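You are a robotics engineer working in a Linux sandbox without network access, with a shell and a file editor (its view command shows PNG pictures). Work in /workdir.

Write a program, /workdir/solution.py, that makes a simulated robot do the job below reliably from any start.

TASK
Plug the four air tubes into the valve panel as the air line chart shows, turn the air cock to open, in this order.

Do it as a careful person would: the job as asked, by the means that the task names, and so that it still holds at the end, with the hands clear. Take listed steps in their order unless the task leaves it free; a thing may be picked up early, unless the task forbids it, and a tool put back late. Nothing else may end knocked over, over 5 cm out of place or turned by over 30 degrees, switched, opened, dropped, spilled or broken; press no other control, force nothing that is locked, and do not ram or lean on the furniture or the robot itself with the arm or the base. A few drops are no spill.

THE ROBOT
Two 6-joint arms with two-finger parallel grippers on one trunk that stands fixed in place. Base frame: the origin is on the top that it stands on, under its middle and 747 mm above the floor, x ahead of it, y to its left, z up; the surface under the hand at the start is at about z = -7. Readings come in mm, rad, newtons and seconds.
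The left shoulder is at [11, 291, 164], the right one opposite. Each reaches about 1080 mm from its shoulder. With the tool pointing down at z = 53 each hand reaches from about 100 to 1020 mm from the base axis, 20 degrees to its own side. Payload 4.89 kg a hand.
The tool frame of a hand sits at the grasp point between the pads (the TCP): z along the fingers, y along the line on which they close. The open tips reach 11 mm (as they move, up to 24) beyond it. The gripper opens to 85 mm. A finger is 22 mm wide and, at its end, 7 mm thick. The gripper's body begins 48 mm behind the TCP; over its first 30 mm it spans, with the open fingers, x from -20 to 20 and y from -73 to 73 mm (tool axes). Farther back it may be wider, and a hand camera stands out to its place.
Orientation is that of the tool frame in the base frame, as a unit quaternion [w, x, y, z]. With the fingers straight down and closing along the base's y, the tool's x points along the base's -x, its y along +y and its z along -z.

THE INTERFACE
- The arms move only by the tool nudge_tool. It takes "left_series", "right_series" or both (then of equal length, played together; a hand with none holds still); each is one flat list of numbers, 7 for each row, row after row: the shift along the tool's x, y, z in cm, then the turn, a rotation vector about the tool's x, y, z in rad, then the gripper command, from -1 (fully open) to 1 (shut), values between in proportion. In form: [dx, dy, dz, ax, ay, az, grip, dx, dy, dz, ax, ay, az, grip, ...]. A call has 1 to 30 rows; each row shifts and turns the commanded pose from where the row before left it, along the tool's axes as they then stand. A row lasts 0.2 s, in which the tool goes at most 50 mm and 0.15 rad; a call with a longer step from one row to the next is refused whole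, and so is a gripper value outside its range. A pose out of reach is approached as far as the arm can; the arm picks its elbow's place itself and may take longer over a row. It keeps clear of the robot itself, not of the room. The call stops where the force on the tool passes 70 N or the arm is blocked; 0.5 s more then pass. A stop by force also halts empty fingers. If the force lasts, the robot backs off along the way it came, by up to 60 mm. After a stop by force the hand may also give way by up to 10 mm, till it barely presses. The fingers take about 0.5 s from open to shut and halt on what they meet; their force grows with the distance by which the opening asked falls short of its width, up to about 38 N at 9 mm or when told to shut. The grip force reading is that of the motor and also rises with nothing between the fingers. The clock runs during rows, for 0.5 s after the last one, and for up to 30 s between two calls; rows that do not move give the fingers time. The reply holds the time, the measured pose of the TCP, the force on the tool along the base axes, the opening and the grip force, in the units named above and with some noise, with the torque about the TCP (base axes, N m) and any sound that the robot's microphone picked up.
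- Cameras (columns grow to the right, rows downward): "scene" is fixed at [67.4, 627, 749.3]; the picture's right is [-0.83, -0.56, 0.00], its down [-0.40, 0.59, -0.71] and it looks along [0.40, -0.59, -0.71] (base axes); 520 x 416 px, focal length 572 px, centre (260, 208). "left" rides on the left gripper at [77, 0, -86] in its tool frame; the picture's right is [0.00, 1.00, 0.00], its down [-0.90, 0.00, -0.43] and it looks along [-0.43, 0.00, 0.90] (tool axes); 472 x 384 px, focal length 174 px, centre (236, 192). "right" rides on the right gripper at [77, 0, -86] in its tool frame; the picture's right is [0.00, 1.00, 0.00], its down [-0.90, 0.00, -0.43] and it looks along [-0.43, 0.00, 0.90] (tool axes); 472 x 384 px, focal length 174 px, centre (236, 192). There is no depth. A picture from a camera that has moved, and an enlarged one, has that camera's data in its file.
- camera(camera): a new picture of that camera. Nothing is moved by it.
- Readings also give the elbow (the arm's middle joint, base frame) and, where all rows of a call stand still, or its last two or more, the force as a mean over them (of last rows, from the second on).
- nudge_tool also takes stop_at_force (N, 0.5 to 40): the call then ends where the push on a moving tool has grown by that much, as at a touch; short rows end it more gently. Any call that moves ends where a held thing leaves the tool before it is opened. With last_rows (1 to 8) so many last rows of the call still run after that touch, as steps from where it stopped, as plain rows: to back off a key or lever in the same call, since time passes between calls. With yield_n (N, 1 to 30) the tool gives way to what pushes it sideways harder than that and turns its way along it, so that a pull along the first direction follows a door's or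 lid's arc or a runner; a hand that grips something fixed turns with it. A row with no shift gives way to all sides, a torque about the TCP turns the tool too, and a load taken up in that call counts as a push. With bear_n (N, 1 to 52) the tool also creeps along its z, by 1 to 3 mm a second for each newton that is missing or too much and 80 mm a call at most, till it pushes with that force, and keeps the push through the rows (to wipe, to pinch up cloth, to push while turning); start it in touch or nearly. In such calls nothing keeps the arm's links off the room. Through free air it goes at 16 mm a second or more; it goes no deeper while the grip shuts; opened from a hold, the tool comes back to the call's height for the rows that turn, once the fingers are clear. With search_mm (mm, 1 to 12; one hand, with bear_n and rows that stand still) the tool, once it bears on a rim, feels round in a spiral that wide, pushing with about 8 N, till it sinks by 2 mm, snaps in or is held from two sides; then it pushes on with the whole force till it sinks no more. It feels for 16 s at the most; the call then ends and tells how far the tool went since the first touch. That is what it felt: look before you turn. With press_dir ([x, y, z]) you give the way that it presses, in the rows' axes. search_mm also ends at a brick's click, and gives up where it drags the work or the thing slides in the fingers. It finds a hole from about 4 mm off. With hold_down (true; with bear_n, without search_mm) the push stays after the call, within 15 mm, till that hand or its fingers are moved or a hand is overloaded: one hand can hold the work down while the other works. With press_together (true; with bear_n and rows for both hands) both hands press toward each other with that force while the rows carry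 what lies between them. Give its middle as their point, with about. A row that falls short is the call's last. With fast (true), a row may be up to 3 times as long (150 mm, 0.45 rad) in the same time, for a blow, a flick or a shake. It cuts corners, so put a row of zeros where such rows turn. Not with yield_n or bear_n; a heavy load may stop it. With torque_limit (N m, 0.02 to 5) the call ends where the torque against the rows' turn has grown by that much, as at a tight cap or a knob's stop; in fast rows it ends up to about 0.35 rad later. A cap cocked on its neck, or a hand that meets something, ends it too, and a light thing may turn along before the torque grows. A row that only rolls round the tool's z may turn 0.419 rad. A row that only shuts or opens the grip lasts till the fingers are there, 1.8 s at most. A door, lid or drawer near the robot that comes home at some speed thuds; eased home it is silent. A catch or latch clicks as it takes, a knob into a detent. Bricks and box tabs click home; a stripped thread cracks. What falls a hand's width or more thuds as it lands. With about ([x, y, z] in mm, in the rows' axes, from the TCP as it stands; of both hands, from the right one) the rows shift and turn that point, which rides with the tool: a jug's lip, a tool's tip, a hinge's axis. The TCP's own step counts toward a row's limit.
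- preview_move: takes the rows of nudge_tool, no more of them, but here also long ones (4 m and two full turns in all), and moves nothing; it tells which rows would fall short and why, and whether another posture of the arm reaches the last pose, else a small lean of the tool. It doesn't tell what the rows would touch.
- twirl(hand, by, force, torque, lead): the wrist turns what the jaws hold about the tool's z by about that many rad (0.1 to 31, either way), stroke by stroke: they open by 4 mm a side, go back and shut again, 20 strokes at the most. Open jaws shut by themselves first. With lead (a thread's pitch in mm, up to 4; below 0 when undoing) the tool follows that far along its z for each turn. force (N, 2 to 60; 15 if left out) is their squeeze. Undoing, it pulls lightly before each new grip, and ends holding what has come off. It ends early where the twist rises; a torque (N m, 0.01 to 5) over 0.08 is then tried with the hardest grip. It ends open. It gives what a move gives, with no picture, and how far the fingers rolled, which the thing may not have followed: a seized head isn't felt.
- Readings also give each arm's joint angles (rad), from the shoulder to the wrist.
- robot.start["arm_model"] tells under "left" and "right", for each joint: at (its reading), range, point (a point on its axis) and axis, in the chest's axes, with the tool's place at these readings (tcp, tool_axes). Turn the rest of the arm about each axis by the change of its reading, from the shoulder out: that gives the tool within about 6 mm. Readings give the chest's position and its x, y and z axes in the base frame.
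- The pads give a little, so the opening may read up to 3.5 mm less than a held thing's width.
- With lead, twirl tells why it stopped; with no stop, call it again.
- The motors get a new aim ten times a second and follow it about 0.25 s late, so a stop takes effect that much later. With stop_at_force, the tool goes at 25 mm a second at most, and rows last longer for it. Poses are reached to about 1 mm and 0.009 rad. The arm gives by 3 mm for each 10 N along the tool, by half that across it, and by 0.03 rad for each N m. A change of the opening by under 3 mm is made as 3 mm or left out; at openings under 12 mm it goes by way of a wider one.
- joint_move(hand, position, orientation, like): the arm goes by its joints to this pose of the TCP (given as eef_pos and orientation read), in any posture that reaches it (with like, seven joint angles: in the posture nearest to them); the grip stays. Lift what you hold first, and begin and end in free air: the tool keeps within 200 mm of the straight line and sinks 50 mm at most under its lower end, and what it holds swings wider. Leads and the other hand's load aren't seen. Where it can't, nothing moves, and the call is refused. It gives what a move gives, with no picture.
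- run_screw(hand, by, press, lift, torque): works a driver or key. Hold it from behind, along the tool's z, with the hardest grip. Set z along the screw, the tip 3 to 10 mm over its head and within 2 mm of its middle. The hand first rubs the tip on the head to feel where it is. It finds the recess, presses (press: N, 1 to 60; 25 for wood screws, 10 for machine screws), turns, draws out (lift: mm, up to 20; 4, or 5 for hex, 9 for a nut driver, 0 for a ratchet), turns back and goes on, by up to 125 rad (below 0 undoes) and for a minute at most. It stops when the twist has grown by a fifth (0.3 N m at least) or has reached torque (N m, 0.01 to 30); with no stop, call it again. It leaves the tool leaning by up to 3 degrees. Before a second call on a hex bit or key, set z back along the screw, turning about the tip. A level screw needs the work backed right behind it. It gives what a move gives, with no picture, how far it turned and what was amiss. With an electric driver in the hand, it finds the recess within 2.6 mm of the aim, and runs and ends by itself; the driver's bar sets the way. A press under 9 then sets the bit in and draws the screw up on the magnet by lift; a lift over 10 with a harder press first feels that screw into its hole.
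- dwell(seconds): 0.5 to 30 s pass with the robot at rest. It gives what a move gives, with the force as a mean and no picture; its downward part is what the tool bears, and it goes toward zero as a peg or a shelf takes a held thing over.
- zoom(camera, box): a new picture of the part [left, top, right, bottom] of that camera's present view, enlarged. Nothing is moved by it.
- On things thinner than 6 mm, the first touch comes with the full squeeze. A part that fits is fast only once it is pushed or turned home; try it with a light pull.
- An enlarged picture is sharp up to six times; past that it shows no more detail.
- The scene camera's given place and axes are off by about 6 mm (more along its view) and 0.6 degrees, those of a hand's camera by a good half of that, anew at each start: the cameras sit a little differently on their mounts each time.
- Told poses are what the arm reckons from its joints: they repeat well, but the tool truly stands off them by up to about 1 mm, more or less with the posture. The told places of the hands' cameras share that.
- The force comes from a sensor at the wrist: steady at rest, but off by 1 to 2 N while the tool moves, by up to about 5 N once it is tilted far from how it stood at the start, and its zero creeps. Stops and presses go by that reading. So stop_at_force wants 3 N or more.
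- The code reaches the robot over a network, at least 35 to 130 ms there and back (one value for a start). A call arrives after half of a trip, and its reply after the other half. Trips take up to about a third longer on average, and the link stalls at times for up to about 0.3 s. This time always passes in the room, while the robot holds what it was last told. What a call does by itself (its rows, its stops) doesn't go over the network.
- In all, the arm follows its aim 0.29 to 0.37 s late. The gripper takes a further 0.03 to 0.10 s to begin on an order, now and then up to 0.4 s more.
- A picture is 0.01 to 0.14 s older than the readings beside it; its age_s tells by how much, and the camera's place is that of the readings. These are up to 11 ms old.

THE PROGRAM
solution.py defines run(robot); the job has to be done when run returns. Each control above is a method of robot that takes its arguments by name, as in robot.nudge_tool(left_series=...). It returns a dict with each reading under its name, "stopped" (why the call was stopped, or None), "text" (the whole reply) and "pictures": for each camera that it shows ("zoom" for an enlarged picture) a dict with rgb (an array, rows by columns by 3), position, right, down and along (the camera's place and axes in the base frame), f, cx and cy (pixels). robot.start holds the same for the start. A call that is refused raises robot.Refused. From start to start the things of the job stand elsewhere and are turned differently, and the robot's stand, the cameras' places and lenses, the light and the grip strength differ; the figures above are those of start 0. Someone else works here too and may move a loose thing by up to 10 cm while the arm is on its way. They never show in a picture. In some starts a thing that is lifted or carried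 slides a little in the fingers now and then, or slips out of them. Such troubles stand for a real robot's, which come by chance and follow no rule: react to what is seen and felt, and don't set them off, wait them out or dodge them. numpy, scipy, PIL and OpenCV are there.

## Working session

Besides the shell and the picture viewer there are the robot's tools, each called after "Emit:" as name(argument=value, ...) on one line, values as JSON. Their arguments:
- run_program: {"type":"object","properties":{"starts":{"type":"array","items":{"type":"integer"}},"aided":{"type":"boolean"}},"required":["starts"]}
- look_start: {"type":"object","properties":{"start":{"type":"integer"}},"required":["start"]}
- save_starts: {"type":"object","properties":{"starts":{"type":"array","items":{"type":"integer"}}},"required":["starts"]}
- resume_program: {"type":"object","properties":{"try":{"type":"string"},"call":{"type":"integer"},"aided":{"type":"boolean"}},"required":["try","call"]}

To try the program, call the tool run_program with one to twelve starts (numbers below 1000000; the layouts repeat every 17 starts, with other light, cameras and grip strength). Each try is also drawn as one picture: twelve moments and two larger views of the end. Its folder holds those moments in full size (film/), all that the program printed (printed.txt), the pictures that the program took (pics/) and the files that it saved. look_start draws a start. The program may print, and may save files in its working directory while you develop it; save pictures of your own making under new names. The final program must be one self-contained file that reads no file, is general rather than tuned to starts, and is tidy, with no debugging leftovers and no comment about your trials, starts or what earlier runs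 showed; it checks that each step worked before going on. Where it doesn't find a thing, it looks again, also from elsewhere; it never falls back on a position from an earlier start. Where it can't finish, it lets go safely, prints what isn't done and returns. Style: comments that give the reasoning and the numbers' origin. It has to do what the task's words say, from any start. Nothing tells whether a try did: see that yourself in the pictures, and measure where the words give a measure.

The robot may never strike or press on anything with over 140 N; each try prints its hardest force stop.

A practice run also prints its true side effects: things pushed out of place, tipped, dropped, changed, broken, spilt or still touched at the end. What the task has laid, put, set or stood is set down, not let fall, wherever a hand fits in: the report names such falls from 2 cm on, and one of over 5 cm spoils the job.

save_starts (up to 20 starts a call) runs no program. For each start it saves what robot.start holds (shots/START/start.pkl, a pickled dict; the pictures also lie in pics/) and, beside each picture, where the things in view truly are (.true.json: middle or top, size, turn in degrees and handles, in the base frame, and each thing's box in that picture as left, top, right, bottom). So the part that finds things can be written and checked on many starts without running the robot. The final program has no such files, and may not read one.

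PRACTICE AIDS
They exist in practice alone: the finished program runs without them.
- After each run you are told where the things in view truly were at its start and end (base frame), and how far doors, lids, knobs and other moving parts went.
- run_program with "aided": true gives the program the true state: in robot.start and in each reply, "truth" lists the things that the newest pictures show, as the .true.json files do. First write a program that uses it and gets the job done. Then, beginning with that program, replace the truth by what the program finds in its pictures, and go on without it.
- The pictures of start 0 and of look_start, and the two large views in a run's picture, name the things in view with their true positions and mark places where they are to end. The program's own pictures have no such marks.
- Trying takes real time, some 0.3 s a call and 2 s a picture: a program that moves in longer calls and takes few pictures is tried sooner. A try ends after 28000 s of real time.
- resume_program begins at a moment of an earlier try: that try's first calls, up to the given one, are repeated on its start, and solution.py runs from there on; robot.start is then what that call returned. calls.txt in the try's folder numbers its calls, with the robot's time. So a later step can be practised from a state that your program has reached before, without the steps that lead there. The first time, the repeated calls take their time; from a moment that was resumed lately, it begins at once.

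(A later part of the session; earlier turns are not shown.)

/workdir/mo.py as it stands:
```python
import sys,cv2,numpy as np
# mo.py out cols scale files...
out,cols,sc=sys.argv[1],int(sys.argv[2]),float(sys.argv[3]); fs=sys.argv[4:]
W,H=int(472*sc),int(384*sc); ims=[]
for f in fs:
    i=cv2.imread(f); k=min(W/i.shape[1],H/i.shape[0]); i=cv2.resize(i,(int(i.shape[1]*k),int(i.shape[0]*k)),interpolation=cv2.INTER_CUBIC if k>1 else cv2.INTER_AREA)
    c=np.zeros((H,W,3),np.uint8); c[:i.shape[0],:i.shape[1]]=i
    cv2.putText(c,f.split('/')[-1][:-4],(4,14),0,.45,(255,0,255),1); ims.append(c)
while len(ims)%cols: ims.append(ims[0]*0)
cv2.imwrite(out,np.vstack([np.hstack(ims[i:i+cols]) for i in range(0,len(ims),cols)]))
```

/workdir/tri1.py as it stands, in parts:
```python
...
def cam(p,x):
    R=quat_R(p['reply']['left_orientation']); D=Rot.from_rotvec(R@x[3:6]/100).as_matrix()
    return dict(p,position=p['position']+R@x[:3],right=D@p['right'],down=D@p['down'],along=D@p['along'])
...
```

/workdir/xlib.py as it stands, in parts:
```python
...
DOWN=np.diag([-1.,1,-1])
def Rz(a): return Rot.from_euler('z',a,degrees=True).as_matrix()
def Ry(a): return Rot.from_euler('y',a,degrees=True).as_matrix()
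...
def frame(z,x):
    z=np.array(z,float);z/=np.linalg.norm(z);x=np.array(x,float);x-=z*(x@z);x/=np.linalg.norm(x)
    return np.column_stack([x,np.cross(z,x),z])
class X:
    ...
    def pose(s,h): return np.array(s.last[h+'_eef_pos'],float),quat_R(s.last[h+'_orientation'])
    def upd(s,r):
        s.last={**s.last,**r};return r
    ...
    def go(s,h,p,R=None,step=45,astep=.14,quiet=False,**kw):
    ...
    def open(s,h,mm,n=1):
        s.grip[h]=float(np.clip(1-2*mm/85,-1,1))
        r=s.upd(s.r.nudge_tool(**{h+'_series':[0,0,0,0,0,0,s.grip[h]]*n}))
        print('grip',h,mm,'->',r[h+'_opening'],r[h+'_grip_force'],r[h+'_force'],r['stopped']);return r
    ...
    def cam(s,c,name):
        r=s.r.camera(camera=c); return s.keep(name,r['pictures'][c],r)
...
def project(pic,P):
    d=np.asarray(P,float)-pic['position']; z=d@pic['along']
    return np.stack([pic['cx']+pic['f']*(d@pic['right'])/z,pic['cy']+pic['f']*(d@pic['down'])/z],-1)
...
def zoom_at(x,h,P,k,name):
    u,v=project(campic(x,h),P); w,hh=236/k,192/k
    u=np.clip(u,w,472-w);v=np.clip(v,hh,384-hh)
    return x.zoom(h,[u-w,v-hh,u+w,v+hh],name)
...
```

```bash
cd /workdir; sed -i "s/R=quat_R(p\['reply'\]\['left_orientation'\]); D=/R=np.c_[p['right'],p['down'],p['along']]@np.array([[0,1,0],[-.9028,0,-.43],[-.43,0,.9028]]); D=/; \$d" tri1.py; python tri1.py; python -c "
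import pickle
print(pickle.load(open('/workdir/runs/005_start0/d6.pkl','rb'))['reply'])
print(pickle.load(open('/workdir/runs/005_start0/d5.pkl','rb'))['reply'])"
```

```text
0 [1.34 1.85 0.27 0.08 0.38 0.  ] 0.16
[[ 243.1  228.6   72.5]
 [ 245.2  165.4   70.3]
 [ 235.4   99.8   44.3]
 [ 236.6   64.4   44.4]
 [ 237.8   29.    44.5]
 [ 238.9   -6.5   44.6]
 [ 252.1  -67.4   55.5]
 [ 254.6 -137.9   52.8]]
0.5 [1.46 1.78 0.37 0.12 0.39 0.02] 0.17
[[ 243.1  228.8   71.2]
 [ 245.2  165.    68.5]
 [ 235.4   99.8   44.3]
 [ 236.6   64.4   44.4]
 [ 237.8   29.    44.5]
 [ 238.9   -6.4   44.6]
 [ 252.1  -67.4   55. ]
 [ 254.6 -138.    52.3]]
[[-0.1, 0.0], [-0.2, 0.0], [-0.2, 0.0], [-0.0, 0.0], [-0.1, 0.0], [-0.2, 0.2], [-0.2, 0.1], [-0.1, -0.2], [0.2, -0.4], [0.2, -0.4], [0.2, -0.4], [0.1, -0.3], [0.1, 0.3], [-0.0, 0.3], [-0.0, 0.2], [0.2, 0.2], [-0.0, 0.0], [-0.2, 0.0], [-0.2, 0.0], [-0.0, -0.0], [0.0, 0.0], [0.1, 0.2], [0.3, -0.1], [0.0, -0.0], [0.1, -0.0], [-0.0, 0.0], [-0.0, -0.0], [0.0, 0.1]]
[np.float64(9.18), np.float64(9.19), np.float64(9.17), np.float64(9.16), np.float64(9.16), np.float64(9.2), np.float64(9.2), np.float64(9.2), np.float64(9.19), np.float64(9.21), np.float64(9.18), np.float64(9.22), np.float64(9.17), np.float64(9.2), np.float64(9.22), np.float64(9.2), np.float64(9.34), np.float64(9.12), np.float64(9.2), np.float64(9.5), np.float64(7.85), np.float64(8.02), np.float64(8.03), np.float64(7.89), np.float64(8.85), np.float64(8.68), np.float64(8.66), np.float64(8.84)]
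[[ 1.160e+01  1.830e+02  7.120e+01]
 [ 1.170e+01  1.191e+02  6.850e+01]
 [-1.000e-01  5.310e+01  4.430e+01]
 [-0.000e+00  1.770e+01  4.440e+01]
 [ 0.000e+00 -1.770e+01  4.450e+01]
 [ 1.000e-01 -5.310e+01  4.460e+01]
 [ 1.130e+01 -1.138e+02  5.500e+01]
 [ 1.160e+01 -1.845e+02  5.230e+01]] [  45.1 -276.3] [-0.03149638  0.99817646  0.05149493]
{'stopped': None, 'text': 'taken', 'taken': ''}
{'stopped': None, 'text': '3.00 times; it has an f, cx and cy of its own', '3.00 times; it has an f, cx and cy of its own': ''}
```

```bash
cd /workdir; cat >> xlib.py <<'E'
def att(psi,tau): return Rz(psi)@DOWN@Ry(tau)
def plugs(x,col):
    return [t for t in x.last['truth'] if t['name']==col+' air plug']
def tube(x,col):
    return [t for t in x.last['truth'] if t['name']==col+' air tube']
def brief(r,h='left'):
    print('  ',r['time_s'],r[h+'_eef_pos'],'F',r[h+'_force'],'T',r[h+'_torque'],'op',r[h+'_opening'],'|',r['stopped'],'|',[l for l in r['text'].split('\n') if not l.startswith(('left_','right_','chest','time_s','left joints','right joints'))])
E
cat > e4.py <<'E'
def run(robot):
    x=X(robot)
    x.go('left',[350,100,250],DOWN)
    n=np.array([-.13,.99,0]);n/=np.linalg.norm(n); dn=np.array([0,0,-1.])
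    R=frame(n+dn,n-dn)
    P=np.array([392,307,-1.])
    x.go('left',P+[0,0,150],att(-82,0))
    x.go('left',P+[0,0,150],R)
    x.open('left',35)
    x.go('left',P+[0,0,35]-n*13,R)
    r=x.go('left',P+[0,0,10]-n*13,R,step=2,stop_at_force=5)
    p,_=x.pose('left'); x.go('left',p+[0,0,1.5],R)
    p,R=x.pose('left'); tip=R.T@(P+n*19.5-p); print('tip',tip)
    x.open('left',0)
    x.go('left',P+[0,-50,130],R)
    R2=att(-135,-45)
    x.go('left',[330,130,150],R2)
    port=np.array([235.4,99.8,44.3])
    x.go('left',port+[0,0,40]-R2@tip,R2)
    x.go('left',port+[0,0,5]-R2@tip,R2)
    x.cam('left','f1');zoom_at(x,'left',port+[0,0,15],6,'f2')
    x.go('right',[330,-200,250],DOWN); 
    x.go('right',[300,-100,200],att(-60,0)); 
    x.cam('right','f3');zoom_at(x,'right',port+[0,0,15],6,'f4')
    nose=R2.T@dn
    for i in range(22):
        r=x.upd(robot.nudge_tool(left_series=[*(nose*.1),0,0,0,1]+[0,0,0,0,0,0,1]*2)); brief(r)
        if r['left_force'][2]>45: break
    zoom_at(x,'left',port+[0,0,15],6,'f5');zoom_at(x,'right',port+[0,0,15],6,'f6')
    x.cam('scene','f7'); x.cam('right','f8')
    print(plugs(x,'blue'))
E
cat xlib.py e4.py > solution.py
```

```text
(no output)
```

Emit:
run_program(starts=[0], aided=true)

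```text
start 0: the program ran to its end; ended at 55 s after 44 calls; force stops 0; side effects: blue tube a is still touched; picture: runs/006_start0/film.png
truly, at the start (base frame, mm): blue air tube middle [402.0, 107.0, -2.0]; blue air plug middle [392.0, 307.0, -1.0], turned 7.0 degrees; blue air plug middle [370.0, -90.0, 0.0], turned -177.0 degrees; yellow air tube middle [404.0, -102.0, -3.0]; yellow air plug middle [399.0, 96.0, -1.0], turned -147.0 degrees; yellow air plug middle [457.0, -292.0, -1.0], turned 18.0 degrees; red air tube middle [457.0, 65.0, -3.0]; red air plug middle [491.0, 262.0, -1.0], turned 162.0 degrees; red air plug middle [458.0, -134.0, -1.0], turned -6.0 degrees; green air tube middle [492.0, -2.0, -3.0]; green air plug middle [490.0, 199.0, -1.0], turned 175.0 degrees; green air plug middle [498.0, -202.0, -1.0], turned -8.0 degrees; air cock middle [263.0, -228.0, 37.0], turned to 0.0 degrees (shut 0.0, open 90.0); air line chart middle [630.0, 104.0, 118.0], turned -95.0 degrees
truly, at the end (base frame, mm): blue air tube middle [291.0, -20.0, 94.0]; blue air plug middle [236.0, 99.0, 51.0], turned -126.0 degrees; blue air plug middle [361.0, -174.0, 5.0], turned 4.0 degrees; yellow air tube middle [404.0, -102.0, -3.0]; yellow air plug middle [399.0, 96.0, -1.0], turned -164.0 degrees; yellow air plug middle [457.0, -292.0, -1.0], turned 19.0 degrees; red air tube middle [457.0, 65.0, -3.0]; red air plug middle [458.0, -134.0, -1.0], turned -6.0 degrees; green air tube middle [492.0, -2.0, -3.0]; green air plug middle [490.0, 199.0, -1.0], turned 175.0 degrees; green air plug middle [498.0, -202.0, -1.0], turned -8.0 degrees; air cock middle [263.0, -228.0, 37.0], turned to 0.0 degrees (shut 0.0, open 90.0);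 air line chart middle [630.0, 104.0, 118.0], turned -95.0 degrees
truly, parts that move: air cock turns from 0 (shut) to 90 (open) degrees: 0 at the start, 0 to 0 on the way, 0 at the end
r [-0.3  0.8  0. ] 0.2 F [0.1, -0.3, 0.1] J [0.291, -0.4, 0.0, 2.133, 1.735, 1.573, 0.291]
t=25.1 go right [ 300. -100.  200.] err [ 0.3 -0.2  0.5] 0.4 F [0.2, -0.5, 0.0] J [0.585, -0.213, 0.0, 2.14, 1.922, 1.571, 1.635]
   26.7 [247.7, 112.7, 81.3] F [1.2, 0.7, -0.8] T [-0.06, 0.18, -0.01] op 13.3 | None | []
   28.0 [248.0, 112.8, 80.2] F [1.1, 1.2, -1.1] T [-0.14, 0.19, 0.04] op 13.3 | None | []
   29.3 [247.8, 112.8, 79.2] F [1.3, 1.1, -0.9] T [-0.11, 0.2, 0.01] op 13.3 | None | []
   30.6 [248.7, 113.5, 78.2] F [1.1, 1.4, -1.2] T [-0.17, 0.2, 0.06] op 13.3 | None | []
   31.9 [248.9, 113.4, 76.9] F [1.1, 0.9, -0.8] T [-0.08, 0.17, 0.02] op 13.3 | None | []
   33.2 [248.9, 113.4, 75.9] F [1.3, 1.4, -0.8] T [-0.12, 0.19, 0.03] op 13.3 | None | []
   34.5 [249.0, 113.2, 75.4] F [1.2, 0.2, 2.0] T [-0.21, 0.22, 0.07] op 13.3 | None | []
   35.9 [248.9, 113.2, 75.3] F [0.6, 0.2, 3.1] T [-0.22, 0.24, 0.08] op 13.3 | None | []
   37.2 [249.4, 112.3, 74.1] F [2.6, -2.7, 2.1] T [-0.33, 0.11, 0.18] op 13.3 | None | []
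   38.5 [249.5, 112.1, 73.0] F [2.8, -2.1, 3.1] T [-0.37, 0.22, 0.13] op 13.3 | None | []
   39.8 [249.5, 112.2, 72.0] F [2.1, -2.2, 3.9] T [-0.33, 0.16, 0.16] op 13.3 | None | []
   41.1 [249.4, 112.1, 71.3] F [2.2, -2.5, 3.0] T [-0.34, 0.24, 0.11] op 13.3 | None | []
   42.4 [249.5, 112.2, 70.7] F [2.2, -2.7, 4.3] T [-0.34, 0.27, 0.09] op 13.3 | None | []
   43.7 [249.6, 112.2, 70.2] F [1.8, -2.8, 6.6] T [-0.28, 0.26, 0.05] op 13.3 | None | []
   45.0 [249.5, 112.0, 69.5] F [1.0, -2.3, 8.6] T [-0.33, 0.27, 0.11] op 13.3 | None | []
   46.4 [249.6, 112.1, 69.2] F [0.6, -2.1, 9.7] T [-0.39, 0.32, 0.11] op 13.3 | None | []
   47.7 [249.5, 112.3, 68.4] F [1.6, -0.6, 12.0] T [-0.31, 0.27, 0.1] op 13.3 | None | []
   49.0 [249.7, 112.4, 67.9] F [-0.3, -2.1, 13.7] T [-0.39, 0.36, 0.08] op 13.3 | None | []
   50.4 [249.6, 112.2, 66.4] F [1.6, -0.8, 12.9] T [-0.31, 0.29, 0.07] op 13.3 | None | []
   51.7 [249.8, 112.3, 65.9] F [-0.1, -2.6, 13.2] T [-0.29, 0.32, 0.06] op 13.3 | None | []
   53.0 [249.6, 112.4, 64.9] F [-0.3, -2.7, 13.2] T [-0.3, 0.29, 0.08] op 13.3 | None | ['heard: snap']
   54.3 [249.6, 112.2, 64.1] F [-0.6, -2.9, 15.1] T [-0.29, 0.35, 0.04] op 13.3 | None | []
[{'name': 'blue air plug', 'centre': [236.0, 99.0, 51.0], 'size': [13.0, 13.0, 39.0], 'yaw': -126.0, 'tilt': 1, 'foot_top_z': [32.0, 71.0]}, {'name': 'blue air plug', 'centre': [361.0, -174.0, 5.0], 'size': [13.0, 13.0, 39.0], 'yaw': 4.0, 'tilt': 58, 'foot_top_z': [-13.0, 23.0]}]
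```

```bash
cd /workdir; d=$(ls -d runs/* | tail -1); cut -c1-250 $d/printed.txt | head -22; python mo.py v/a.png 4 1.0 $d/f[1-9].png
```

```text
t=1.5 go left [350. 100. 250.] err [-0.2 -0.5 -0.3] 0.3 F [0.0, 0.5, -0.5] J [0.52, -0.169, 0.0, 1.976, 1.81, 1.571, 0.522]
t=4.4 go left [392. 307. 149.] err [-0.7  1.1  0.8] 0.3 F [-0.2, 0.3, -0.5] J [-0.07, -0.3, 0.0, 2.342, 2.039, 1.567, -1.497]
t=6.3 go left [392. 307. 149.] err [-0.1 -1.   0. ] 0.3 F [0.0, 0.4, -0.4] J [0.377, 0.054, 0.0, 2.128, 1.726, 2.241, -0.902]
grip left 35 -> 35.5 0.0 [0.1, 0.5, 0.5] None
t=8.9 go left [393.7 294.1  34. ] err [ 0.8 -0.2  0. ] 0.2 F [0.5, 0.1, 0.5] J [0.398, 0.302, 0.0, 2.22, 2.056, 2.227, -0.878]
STOP stopped in row 12 (left hand): the force on the tool changed by as much as was asked; the commanded pose now lies on the row's line, as far along as the tool got
t=11.8 go left [393.7 294.1   9. ] err [-0.6  0.2  8. ] 0.1 F [1.3, 0.4, 1.0] J [0.398, 0.342, 0.0, 2.234, 2.112, 2.225, -0.88]
t=12.7 go left [393.1 294.3  18.5] err [ 0.   0.1 -0.5] 0.5 F [1.0, 0.5, 0.5] J [0.4, 0.337, 0.0, 2.239, 2.117, 2.229, -0.888]
tip [ 9.41503716  0.27950353 36.12895947]
grip left 0 -> 13.3 37.3 [0.7, 0.6, -0.1] None
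t=15.2 go left [392. 257. 129.] err [ 0.1 -0.4  1.1] 0.0 F [0.2, 0.7, -0.4] J [0.476, 0.15, 0.0, 2.058, 1.7, 2.194, -0.805]
t=18.6 go left [330. 130. 150.] err [ 0.5  0.  -0.2] 0.2 F [1.3, 1.3, -1.5] J [0.087, -0.019, 0.0, 2.168, 1.58, 0.997, -2.438]
t=19.8 go left [248.6 113.4 116.5] err [ 0.   0.7 -1.1] 0.2 F [0.7, 1.4, 0.1] J [0.157, -0.129, 0.0, 2.386, 1.724, 0.962, -2.367]
t=20.7 go left [248.6 113.4  81.5] err [-0.2 -0.3  0.8] 0.1 F [0.8, 0.7, -0.3] J [0.161, -0.047, 0.0, 2.431, 1.852, 0.96, -2.368]
t=22.8 go right [ 330. -200.  250.] err [-0.3  0.8  0. ] 0.2 F [0.1, -0.3, 0.1] J [0.291, -0.4, 0.0, 2.133, 1.735, 1.573, 0.291]
t=25.1 go right [ 300. -100.  200.] err [ 0.3 -0.2  0.5] 0.4 F [0.2, -0.5, 0.0] J [0.585, -0.213, 0.0, 2.14, 1.922, 1.571, 1.635]
   26.7 [247.7, 112.7, 81.3] F [1.2, 0.7, -0.8] T [-0.06, 0.18, -0.01] op 13.3 | None | []
   28.0 [248.0, 112.8, 80.2] F [1.1, 1.2, -1.1] T [-0.14, 0.19, 0.04] op 13.3 | None | []
   29.3 [247.8, 112.8, 79.2] F [1.3, 1.1, -0.9] T [-0.11, 0.2, 0.01] op 13.3 | None | []
   30.6 [248.7, 113.5, 78.2] F [1.1, 1.4, -1.2] T [-0.17, 0.2, 0.06] op 13.3 | None | []
   31.9 [248.9, 113.4, 76.9] F [1.1, 0.9, -0.8] T [-0.08, 0.17, 0.02] op 13.3 | None | []
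   33.2 [248.9, 113.4, 75.9] F [1.3, 1.4, -0.8] T [-0.12, 0.19, 0.03] op 13.3 | None | []
```

View /workdir/v/a.png

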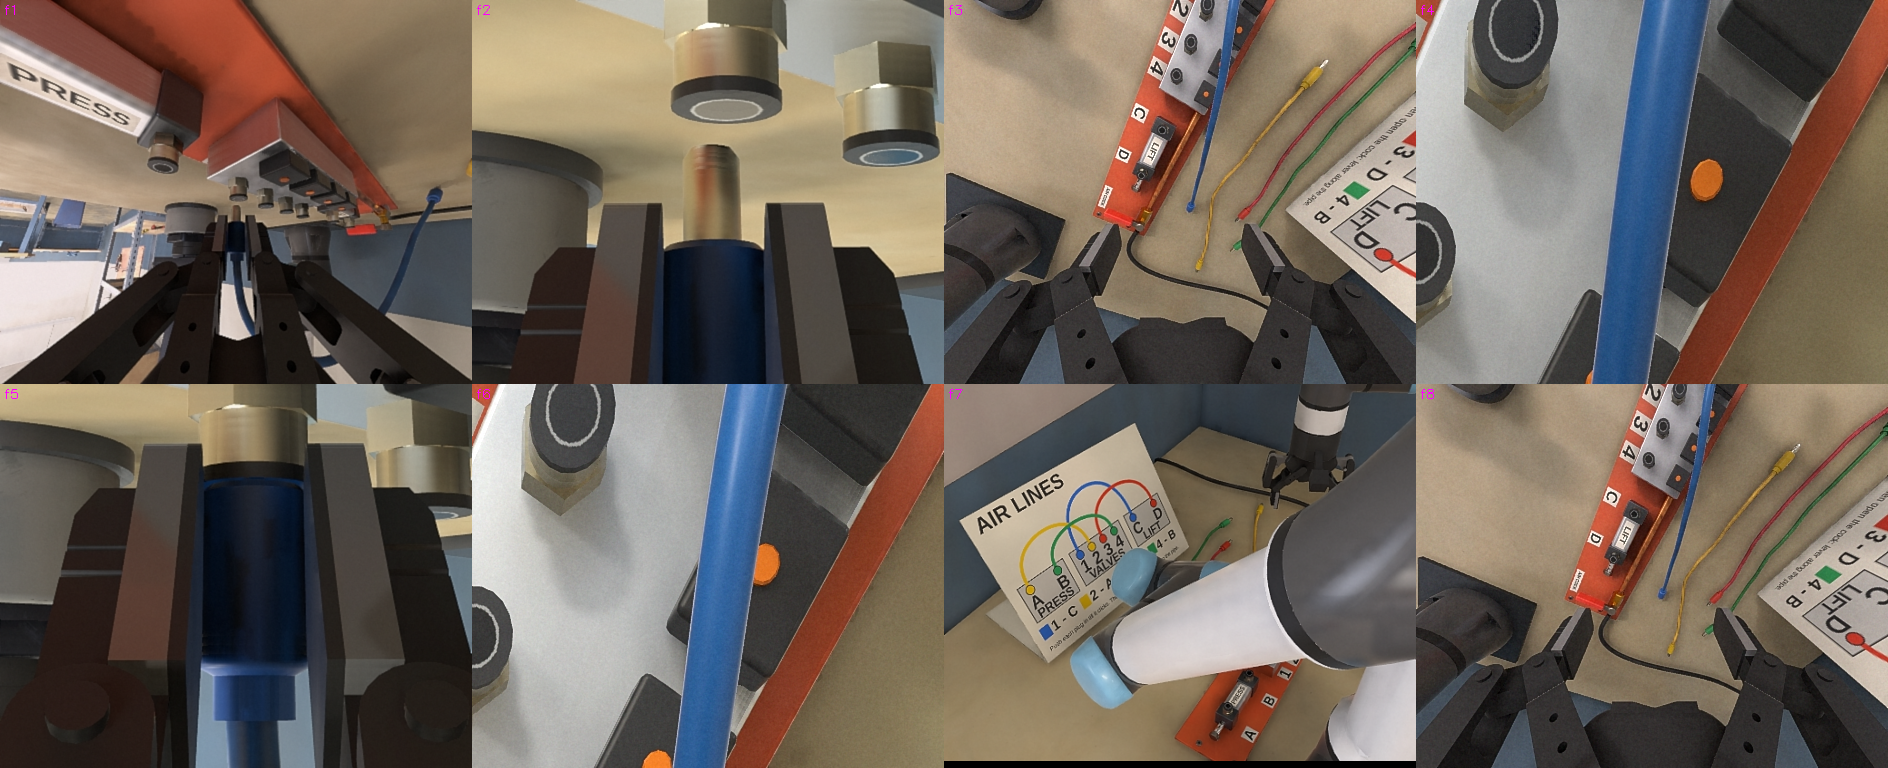

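```bash
cd /workdir; cat > meas.py <<'E'
import pickle,numpy as np,cv2,json
from xlib import *
from scipy.optimize import least_squares
X6=np.array([1.46,1.78,.37,.12,.39,.02])
def L(n):
    d={'a':'003','b':'004','c':'004','d':'005','e':'005','f':'006'}[n[0]]
    p=pickle.load(open(f'runs/{d}_start0/{n}.pkl','rb'))
    R=np.c_[p['right'],p['down'],p['along']]@np.array([[0,1,0],[-.9028,0,-.43],[-.43,0,.9028]]); D=Rot.from_rotvec(R@X6[3:6]/100).as_matrix()
    return dict(p,position=p['position']+R@X6[:3],right=D@p['right'],down=D@p['down'],along=D@p['along'])
O=np.array([237.18,46.7,44.4]); ea=np.array([-.0329,.99946,0]); ef=np.cross(ea,[0,0,1]); F=np.c_[ef,ea,[0,0,1]]
def tri(**k):
    r=least_squares(lambda P:np.concatenate([project(L(n),P)-np.array(c)-.5 for n,c in k.items()]),O); return np.round((r.x-O)@F,1),np.round(abs(r.fun).max(),1)
def onz(n,u,v,z):
    p=L(n); d=p['along']+p['right']*(u+.5-p['cx'])/p['f']+p['down']*(v+.5-p['cy'])/p['f']; P=p['position']+d*(z+O[2]-p['position'][2])/d[2]; return np.round((P-O)@F,1)
if __name__=='__main__':
  print('dot1',tri(d1=(362,290),d2=(377,136),d4=(130,91),d5=(135,105)))
  print('block corner',tri(d1=(402,139),d2=(267,27),d3=(100,88),d4=(64,234),d5=(59,249)))
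  print('label 2 centre',tri(d1=(254,115),d2=(168,141),d4=(202,284),d5=(200,320)), onz('d1',254,115,-45))
  print('sol corners',onz('d1',326,259,0),onz('d1',394,319,0), onz('d1',28,152,-18))
  z=-45
  print('plate',onz('e2',466,68,z),onz('e2',0,330,z),onz('e5',82,329,z),onz('e5',338,324,z))
  print('cyl',[onz('e2',*c,-18) for c in [(124,164),(366,234),(439,190)]],[onz('e3',*c,-18) for c in [(68,188),(313,259)]])
  print('lever',[onz('e5',*c,-5) for c in [(117,205),(255,190),(255,216),(299,199)]],'rod',onz('e5',200,84,-28),'pipe',onz('e5',287,50,-33))
  for n,k in (('A',('e1',231,93)),('A',('e2',346,195)),('B',('e1',238,295)),('B',('e2',143,202)),('D',('e3',85,228)),('C',('e3',289,222)),('C',('e4',258,147)),('D',('e4',265,351))): print(n,onz(*k,0))
  print('pole',onz('a1',201,54,-52)@F.T+O,onz('a1',172,30,-52)@F.T+O,onz('a1',231,30,-52)@F.T+O)
  print('pole head',tri(a1=(186,20),e7=(192,128))[0]@F.T+O)
  # chart face, rectified
  S=pickle.load(open('shots/0/start.pkl','rb')); p=L('a1')
  S=pickle.load(open('shots/16/start.pkl','rb'))
  outs=[]
  for s,c,size,yaw,z0 in [(0,(630,104),(396,182,250),-95,-7),(6,(588,31),(409,188,259),-86,-9)]:
    S=pickle.load(open(f'shots/{s}/start.pkl','rb')); p=S['pictures']['scene' if s else 'left']
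    r=np.array([np.cos(np.radians(yaw)),np.sin(np.radians(yaw)),0]); b=np.cross([0,0,1],r)
    foot=np.array([*c,z0])-b*size[1]/2; up=b*size[1]/2+[0,0,size[2]]
    U,V=np.meshgrid(np.linspace(-.55,.55,880),np.linspace(1.05,-.05,550))
    P=foot+U[...,None]*r*size[0]+V[...,None]*up; uv=(project(p,P)-.5).astype(np.float32)
    outs.append(cv2.remap(p['rgb'],uv[...,0],uv[...,1],cv2.INTER_CUBIC))
  cv2.imwrite('v/a.png',np.hstack(outs)[:,:,::-1])
E
python meas.py
```

```text
dot1 (array([42.4, 53.3, -3.6]), np.float64(0.4))
block corner (array([-14.9,  75. , -20. ]), np.float64(1.4))
label 2 centre (array([-32. ,  17.6, -48.4]), np.float64(2.9)) [-30.2  17.3 -45. ]
sol corners [29.8 40.   0. ] [52.4 63.8  0. ] [-14.6 -74.2 -18. ]
plate [-42.8 253.1 -45. ] [ 68.1  38.6 -45. ] [ -44.1 -329.6  -45. ] [  66.7 -330.8  -45. ]
cyl [array([ -3.1, 102.9, -18. ]), array([ 28.3, 198.6, -18. ]), array([ 11.8, 228.4, -18. ])] [array([  -3.4, -199.2,  -18. ]), array([  27.8, -102.6,  -18. ])]
lever [array([ -18.7, -276. ,   -5. ]), array([  30.6, -272.1,   -5. ]), array([  30.4, -281.3,   -5. ]), array([  46.3, -275.7,   -5. ])] rod [  10.7 -228.7  -28. ] pipe [  46.6 -214.6  -33. ]
A [ 11.5 187.1   0. ]
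A [ 12.3 187.5   0. ]
B [ 11.8 113.8   0. ]
B [ 12.2 113.3   0. ]
D [  11.7 -187.6    0. ]
C [  11.7 -113.4    0. ]
C [  11.8 -113.3    0. ]
D [  11.5 -187.5    0. ]
pole [48.635588 -6.732092 -7.6     ] [  5.223436 -61.790228  -7.6     ] [ 5.37731 52.07663 -7.6    ]
pole head [-2554433.374422  -830185.501302 -3003472.4     ]
```

View /workdir/v/a.png

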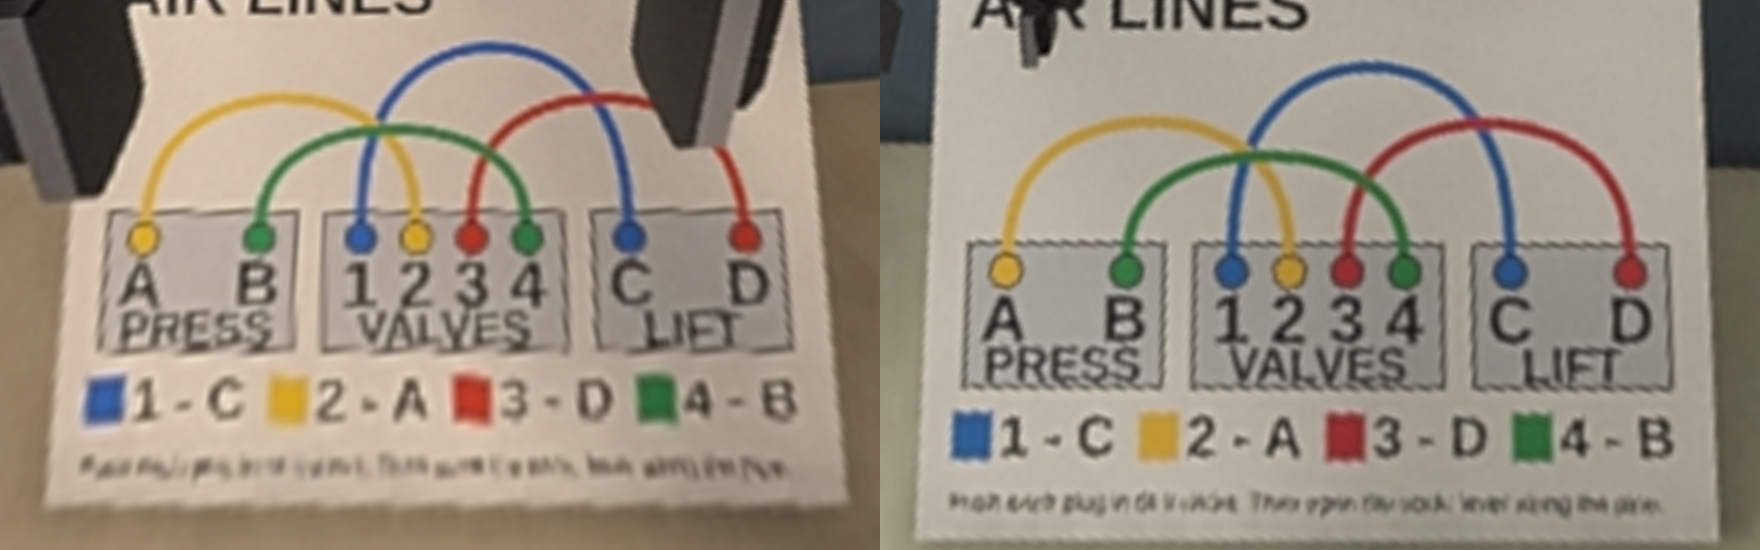

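```bash
mkdir -p /workdir/src; cd /workdir; cat > src/p1_body.py <<'E'
"""Plug the four air tubes into the valve panel as the chart shows, then open the air cock.

The plugs lie flat and the ports face up.  So each plug is gripped with the fingers
at 45 degrees to its axis: the hand leans 45 degrees one way to pick it up and 45
degrees the other way to push it in, and never has to lie level near the table.
One arm works at a time, the other waits at its side.

Lengths are in mm, angles in degrees, forces in N, unless a name or comment says otherwise.
"""
import itertools
from collections import namedtuple

import cv2
import numpy as np
from scipy import ndimage
from scipy.optimize import least_squares
from scipy.spatial.transform import Rotation

UP = np.array([0.0, 0.0, 1.0])


class Setback(Exception):
    """A step did not work; the caller looks again and has another go."""


# --------------------------------------------------------------------------- geometry

# p: the TCP; R: the tool's axes as columns.  Both may be stacks of many poses.
Pose = namedtuple("Pose", "p R")
FINGERS_DOWN = np.diag([-1.0, 1.0, -1.0])


def unit(v):
    v = np.asarray(v, float)
    return v / np.linalg.norm(v, axis=-1, keepdims=True)


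def wrap(angle):
    return (angle + 180.0) % 360.0 - 180.0


def bearing(v):
    return np.degrees(np.arctan2(v[..., 1], v[..., 0]))


def level(angle):
    """The level unit vector with this bearing."""
    a = np.radians(angle)
    return np.stack([np.cos(a), np.sin(a), np.zeros_like(a)], -1)


def turn(axis, angle):
    return Rotation.from_rotvec(unit(axis) * np.radians(angle)).as_matrix()


def attitude(yaw, pitch=0.0, roll=0.0):
    """Tool axes.  At yaw 0 the camera is on the robot's side of the hand; a positive
    pitch swings the fingers to the camera's side, which puts the camera on top."""
    angles = np.stack(np.broadcast_arrays(yaw, roll, pitch), -1)
    return Rotation.from_euler("ZXY", angles, degrees=True).as_matrix() @ FINGERS_DOWN


def shifted(pose, offset):
    return Pose(pose.p + offset, pose.R)


def stacked(poses):
    return Pose(np.array([q.p for q in poses]), np.array([q.R for q in poses]))


def box_distance(points, low, high):
    """Signed distance from points to an axis-parallel box."""
    d = np.maximum(low - points, points - high)
    return np.linalg.norm(np.maximum(d, 0), axis=-1) + np.minimum(d.max(-1), 0)


def segment_distance(points, a, b):
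    t = np.clip(((points - a) * (b - a)).sum(-1) / ((b - a) ** 2).sum(-1), 0, 1)
    return np.linalg.norm(points - a - t[..., None] * (b - a), axis=-1)


# --------------------------------------------------------------------------- the arm

# Link lengths and offsets, as robot.start["arm_model"] gives them.
UPPER_ARM, FOREARM, WRIST_ASIDE, WRIST_LINK, WRIST_TO_TCP = 425.0, 392.0, 134.0, 100.0, 242.0
CAMERA_AT = np.array([77.0, 0.0, -86.0])
CAMERA_AXES = np.array([[0, 1, 0], [-0.9028, 0, -0.43], [-0.43, 0, 0.9028]])  # right, down, along
FULL_GAP = 85.0
PAD_HALF_WIDTH, PAD_THICKNESS = 11.0, 7.0


def tip_reach(gap):
    """How far the fingertips stand beyond the TCP: 24 shut, 11 open, on an arc between."""
    return 24.0 - 13.0 * (gap / FULL_GAP) ** 3


def hand_balls(gap):
    """Balls (x, y, z, radius; tool frame) that cover the gripper and its camera."""
    tip, half = tip_reach(gap), gap / 2
    balls = [(0, 0, -72, 36), (0, 0, -100, 41), (0, 0, -130, 42), (77, 0, -86, 26), (52, 0, -104, 22)]
    for s in (-1, 1):
        balls += [(x, s * (half + 3.5), tip - z, 4) for x in (-7, 0, 7) for z in (4, 12)]
        balls += [(0, s * (half + 6), tip - 24, 12), (0, s * (half + 11), tip - 42, 14),
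                  (0, s * (0.7 * half + 24), tip - 62, 18), (0, s * (0.3 * half + 40), -62, 20)]
    return np.array(balls, float)


class Arm:
    """Kinematics of one arm in its usual posture (elbow up), for stacks of poses."""

    def __init__(self, name, start):
        self.name = name
        self.side = 1.0 if name == "left" else -1.0
        model = start["arm_model"][name]
        self.base = np.array(start["chest position"]) + model["point"][0]
        self.limits = np.delete(np.degrees(model["range"]), 2, axis=0)  # the third joint is a dummy

    def solve(self, pose):
        """Joint angles (nan out of reach) and the joints' places."""
        x, z = pose.R[..., 0], pose.R[..., 2]
        wrist = pose.p - WRIST_TO_TCP * z
        out = wrist - self.base
        with np.errstate(invalid="ignore"):
            heading = bearing(out) + self.side * np.degrees(
                np.arcsin(WRIST_ASIDE / np.hypot(out[..., 0], out[..., 1])))
            ahead, across = level(heading), level(heading + 90)
            link = unit(np.cross(z, across))
            knuckle = wrist - WRIST_LINK * link
            r, h = ((knuckle - self.base) * ahead).sum(-1), knuckle[..., 2] - self.base[2]
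            bend = np.arccos((r * r + h * h - UPPER_ARM ** 2 - FOREARM ** 2) / (2 * UPPER_ARM * FOREARM))
        lift = np.arctan2(r, h) - np.arctan2(FOREARM * np.sin(bend), UPPER_ARM + FOREARM * np.cos(bend))
        joints = np.degrees(np.stack([
            -self.side * np.radians(heading), lift, bend,
            lift + bend - np.arctan2(-link[..., 2], (link * ahead).sum(-1)),
            np.arccos(np.clip(-self.side * (z * across).sum(-1), -1, 1)),
            self.side * np.arctan2((np.cross(link, x) * z).sum(-1), -(link * x).sum(-1))], -1))
        inward = -self.side * across
        elbow = self.base + UPPER_ARM * (np.sin(lift)[..., None] * ahead + np.cos(lift)[..., None] * UP)
        places = dict(shoulder=self.base + 138 * inward, upper_end=elbow + 138 * inward, elbow=elbow,
                      fore_end=knuckle - WRIST_ASIDE * inward, knuckle=knuckle, wrist=wrist,
                      inward=inward, link=link, z=z, heading=heading)
        return joints, places

    def slack(self, joints):
        """Degrees to the nearest joint limit; negative beyond it or out of reach."""
        room = np.minimum(joints - self.limits[:, 0], self.limits[:, 1] - joints).min(-1)
        return np.nan_to_num(room, nan=-90.0)

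    def link_balls(self, at):
        """Centres and radii of balls over the forearm (the first six) and the wrist."""
        centres = [at["elbow"] + t * (at["fore_end"] - at["elbow"]) for t in np.linspace(0.1, 0.85, 6)]
        centres += [at["fore_end"] - 12 * at["inward"], at["fore_end"] + 55 * at["inward"],
                    at["knuckle"] + 12 * at["inward"], at["knuckle"] - 18 * at["link"],
                    at["knuckle"] + 50 * at["link"], at["wrist"] - 20 * at["z"],
                    at["wrist"] + 30 * at["z"], at["wrist"] + 75 * at["z"]]
        return np.stack(centres, -2), np.array([50.0] * 6 + [48] * 2 + [45] * 6)

    def angles(self, pose):
        """Yaw, pitch and roll, the yaw unwrapped so that the last joint never crosses its stop."""
        yaw, roll, pitch = Rotation.from_matrix(pose.R @ FINGERS_DOWN).as_euler("ZXY", degrees=True)
        joints, at = self.solve(pose)
        near = np.nan_to_num(self.side * joints[5] + at["heading"], nan=yaw)
        return np.array([near + wrap(yaw - near), pitch, roll])

    def between(self, a, b, step=40.0, twist=7.5):
        """Poses from a (left out) to b, straight in place and angles, one for each row."""
        start, end = self.angles(a), self.angles(b)
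        n = max(np.linalg.norm(b.p - a.p) / step, np.linalg.norm(end - start) / twist, 1)
        t = np.linspace(0, 1, int(np.ceil(n)) + 1)[1:, None]
        return Pose(a.p + t * (b.p - a.p), attitude(*(start + t * (end - start)).T))
E
cat > t_kin.py <<'E'
exec(open('src/p1_body.py').read())
import pickle,re
S=pickle.load(open('shots/0/start.pkl','rb'))
L,R=Arm('left',S),Arm('right',S)
from xlib import att,frame
for arm,p,Rm,J in [(L,[248.6,113.4,81.5],att(-135,-45),[0.161,-0.047,2.431,1.852,0.96,-2.368]),(L,[392,307,149],att(-82,45),[0.377,0.054,2.128,1.726,2.241,-0.902]),(R,[300,-100,200],att(-60,0),[0.585,-0.213,2.14,1.922,1.571,1.635]),(R,[280,-200,130],att(0,20),[0.267,-0.209,2.283,1.737,1.485,0.25]),(L,[270,55,115],att(-170,45),[1.119,0.134,2.407,2.796,2.314,-1.948])]:
    q=Pose(np.array(p,float),Rm); j,at=arm.solve(q); print(np.round(np.radians(j)-J,3),arm.angles(q),abs(attitude(*arm.angles(q))-Rm).max())
q=Pose(np.array(S['left_eef_pos']),attitude(0)); print(L.solve(q)[1]['elbow'],S['left_elbow'])
E
python t_kin.py
```

```text
[-0.001  0.001  0.002  0.005  0.     0.001] [-135.  -45.    0.] 7.771561172376096e-16
[-0.006 -0.    -0.002 -0.001 -0.006  0.002] [-82.  45.   0.] 3.885780586188048e-16
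[ 0.001 -0.001  0.003  0.007 -0.    -0.002] [-60.   0.   0.] 2.220446049250313e-16
[-0.005  0.     0.001 -0.    -0.003 -0.003] [5.32907052e-15 2.00000000e+01 0.00000000e+00] 9.300982661356352e-17
[ 0.002  0.003  0.005  0.018  0.005 -0.002] [-170.   45.    0.] 1.1102230246251565e-16
[ 45.38190964 425.44307321 588.81707996] [42.1, 419.1, 589.0]
```

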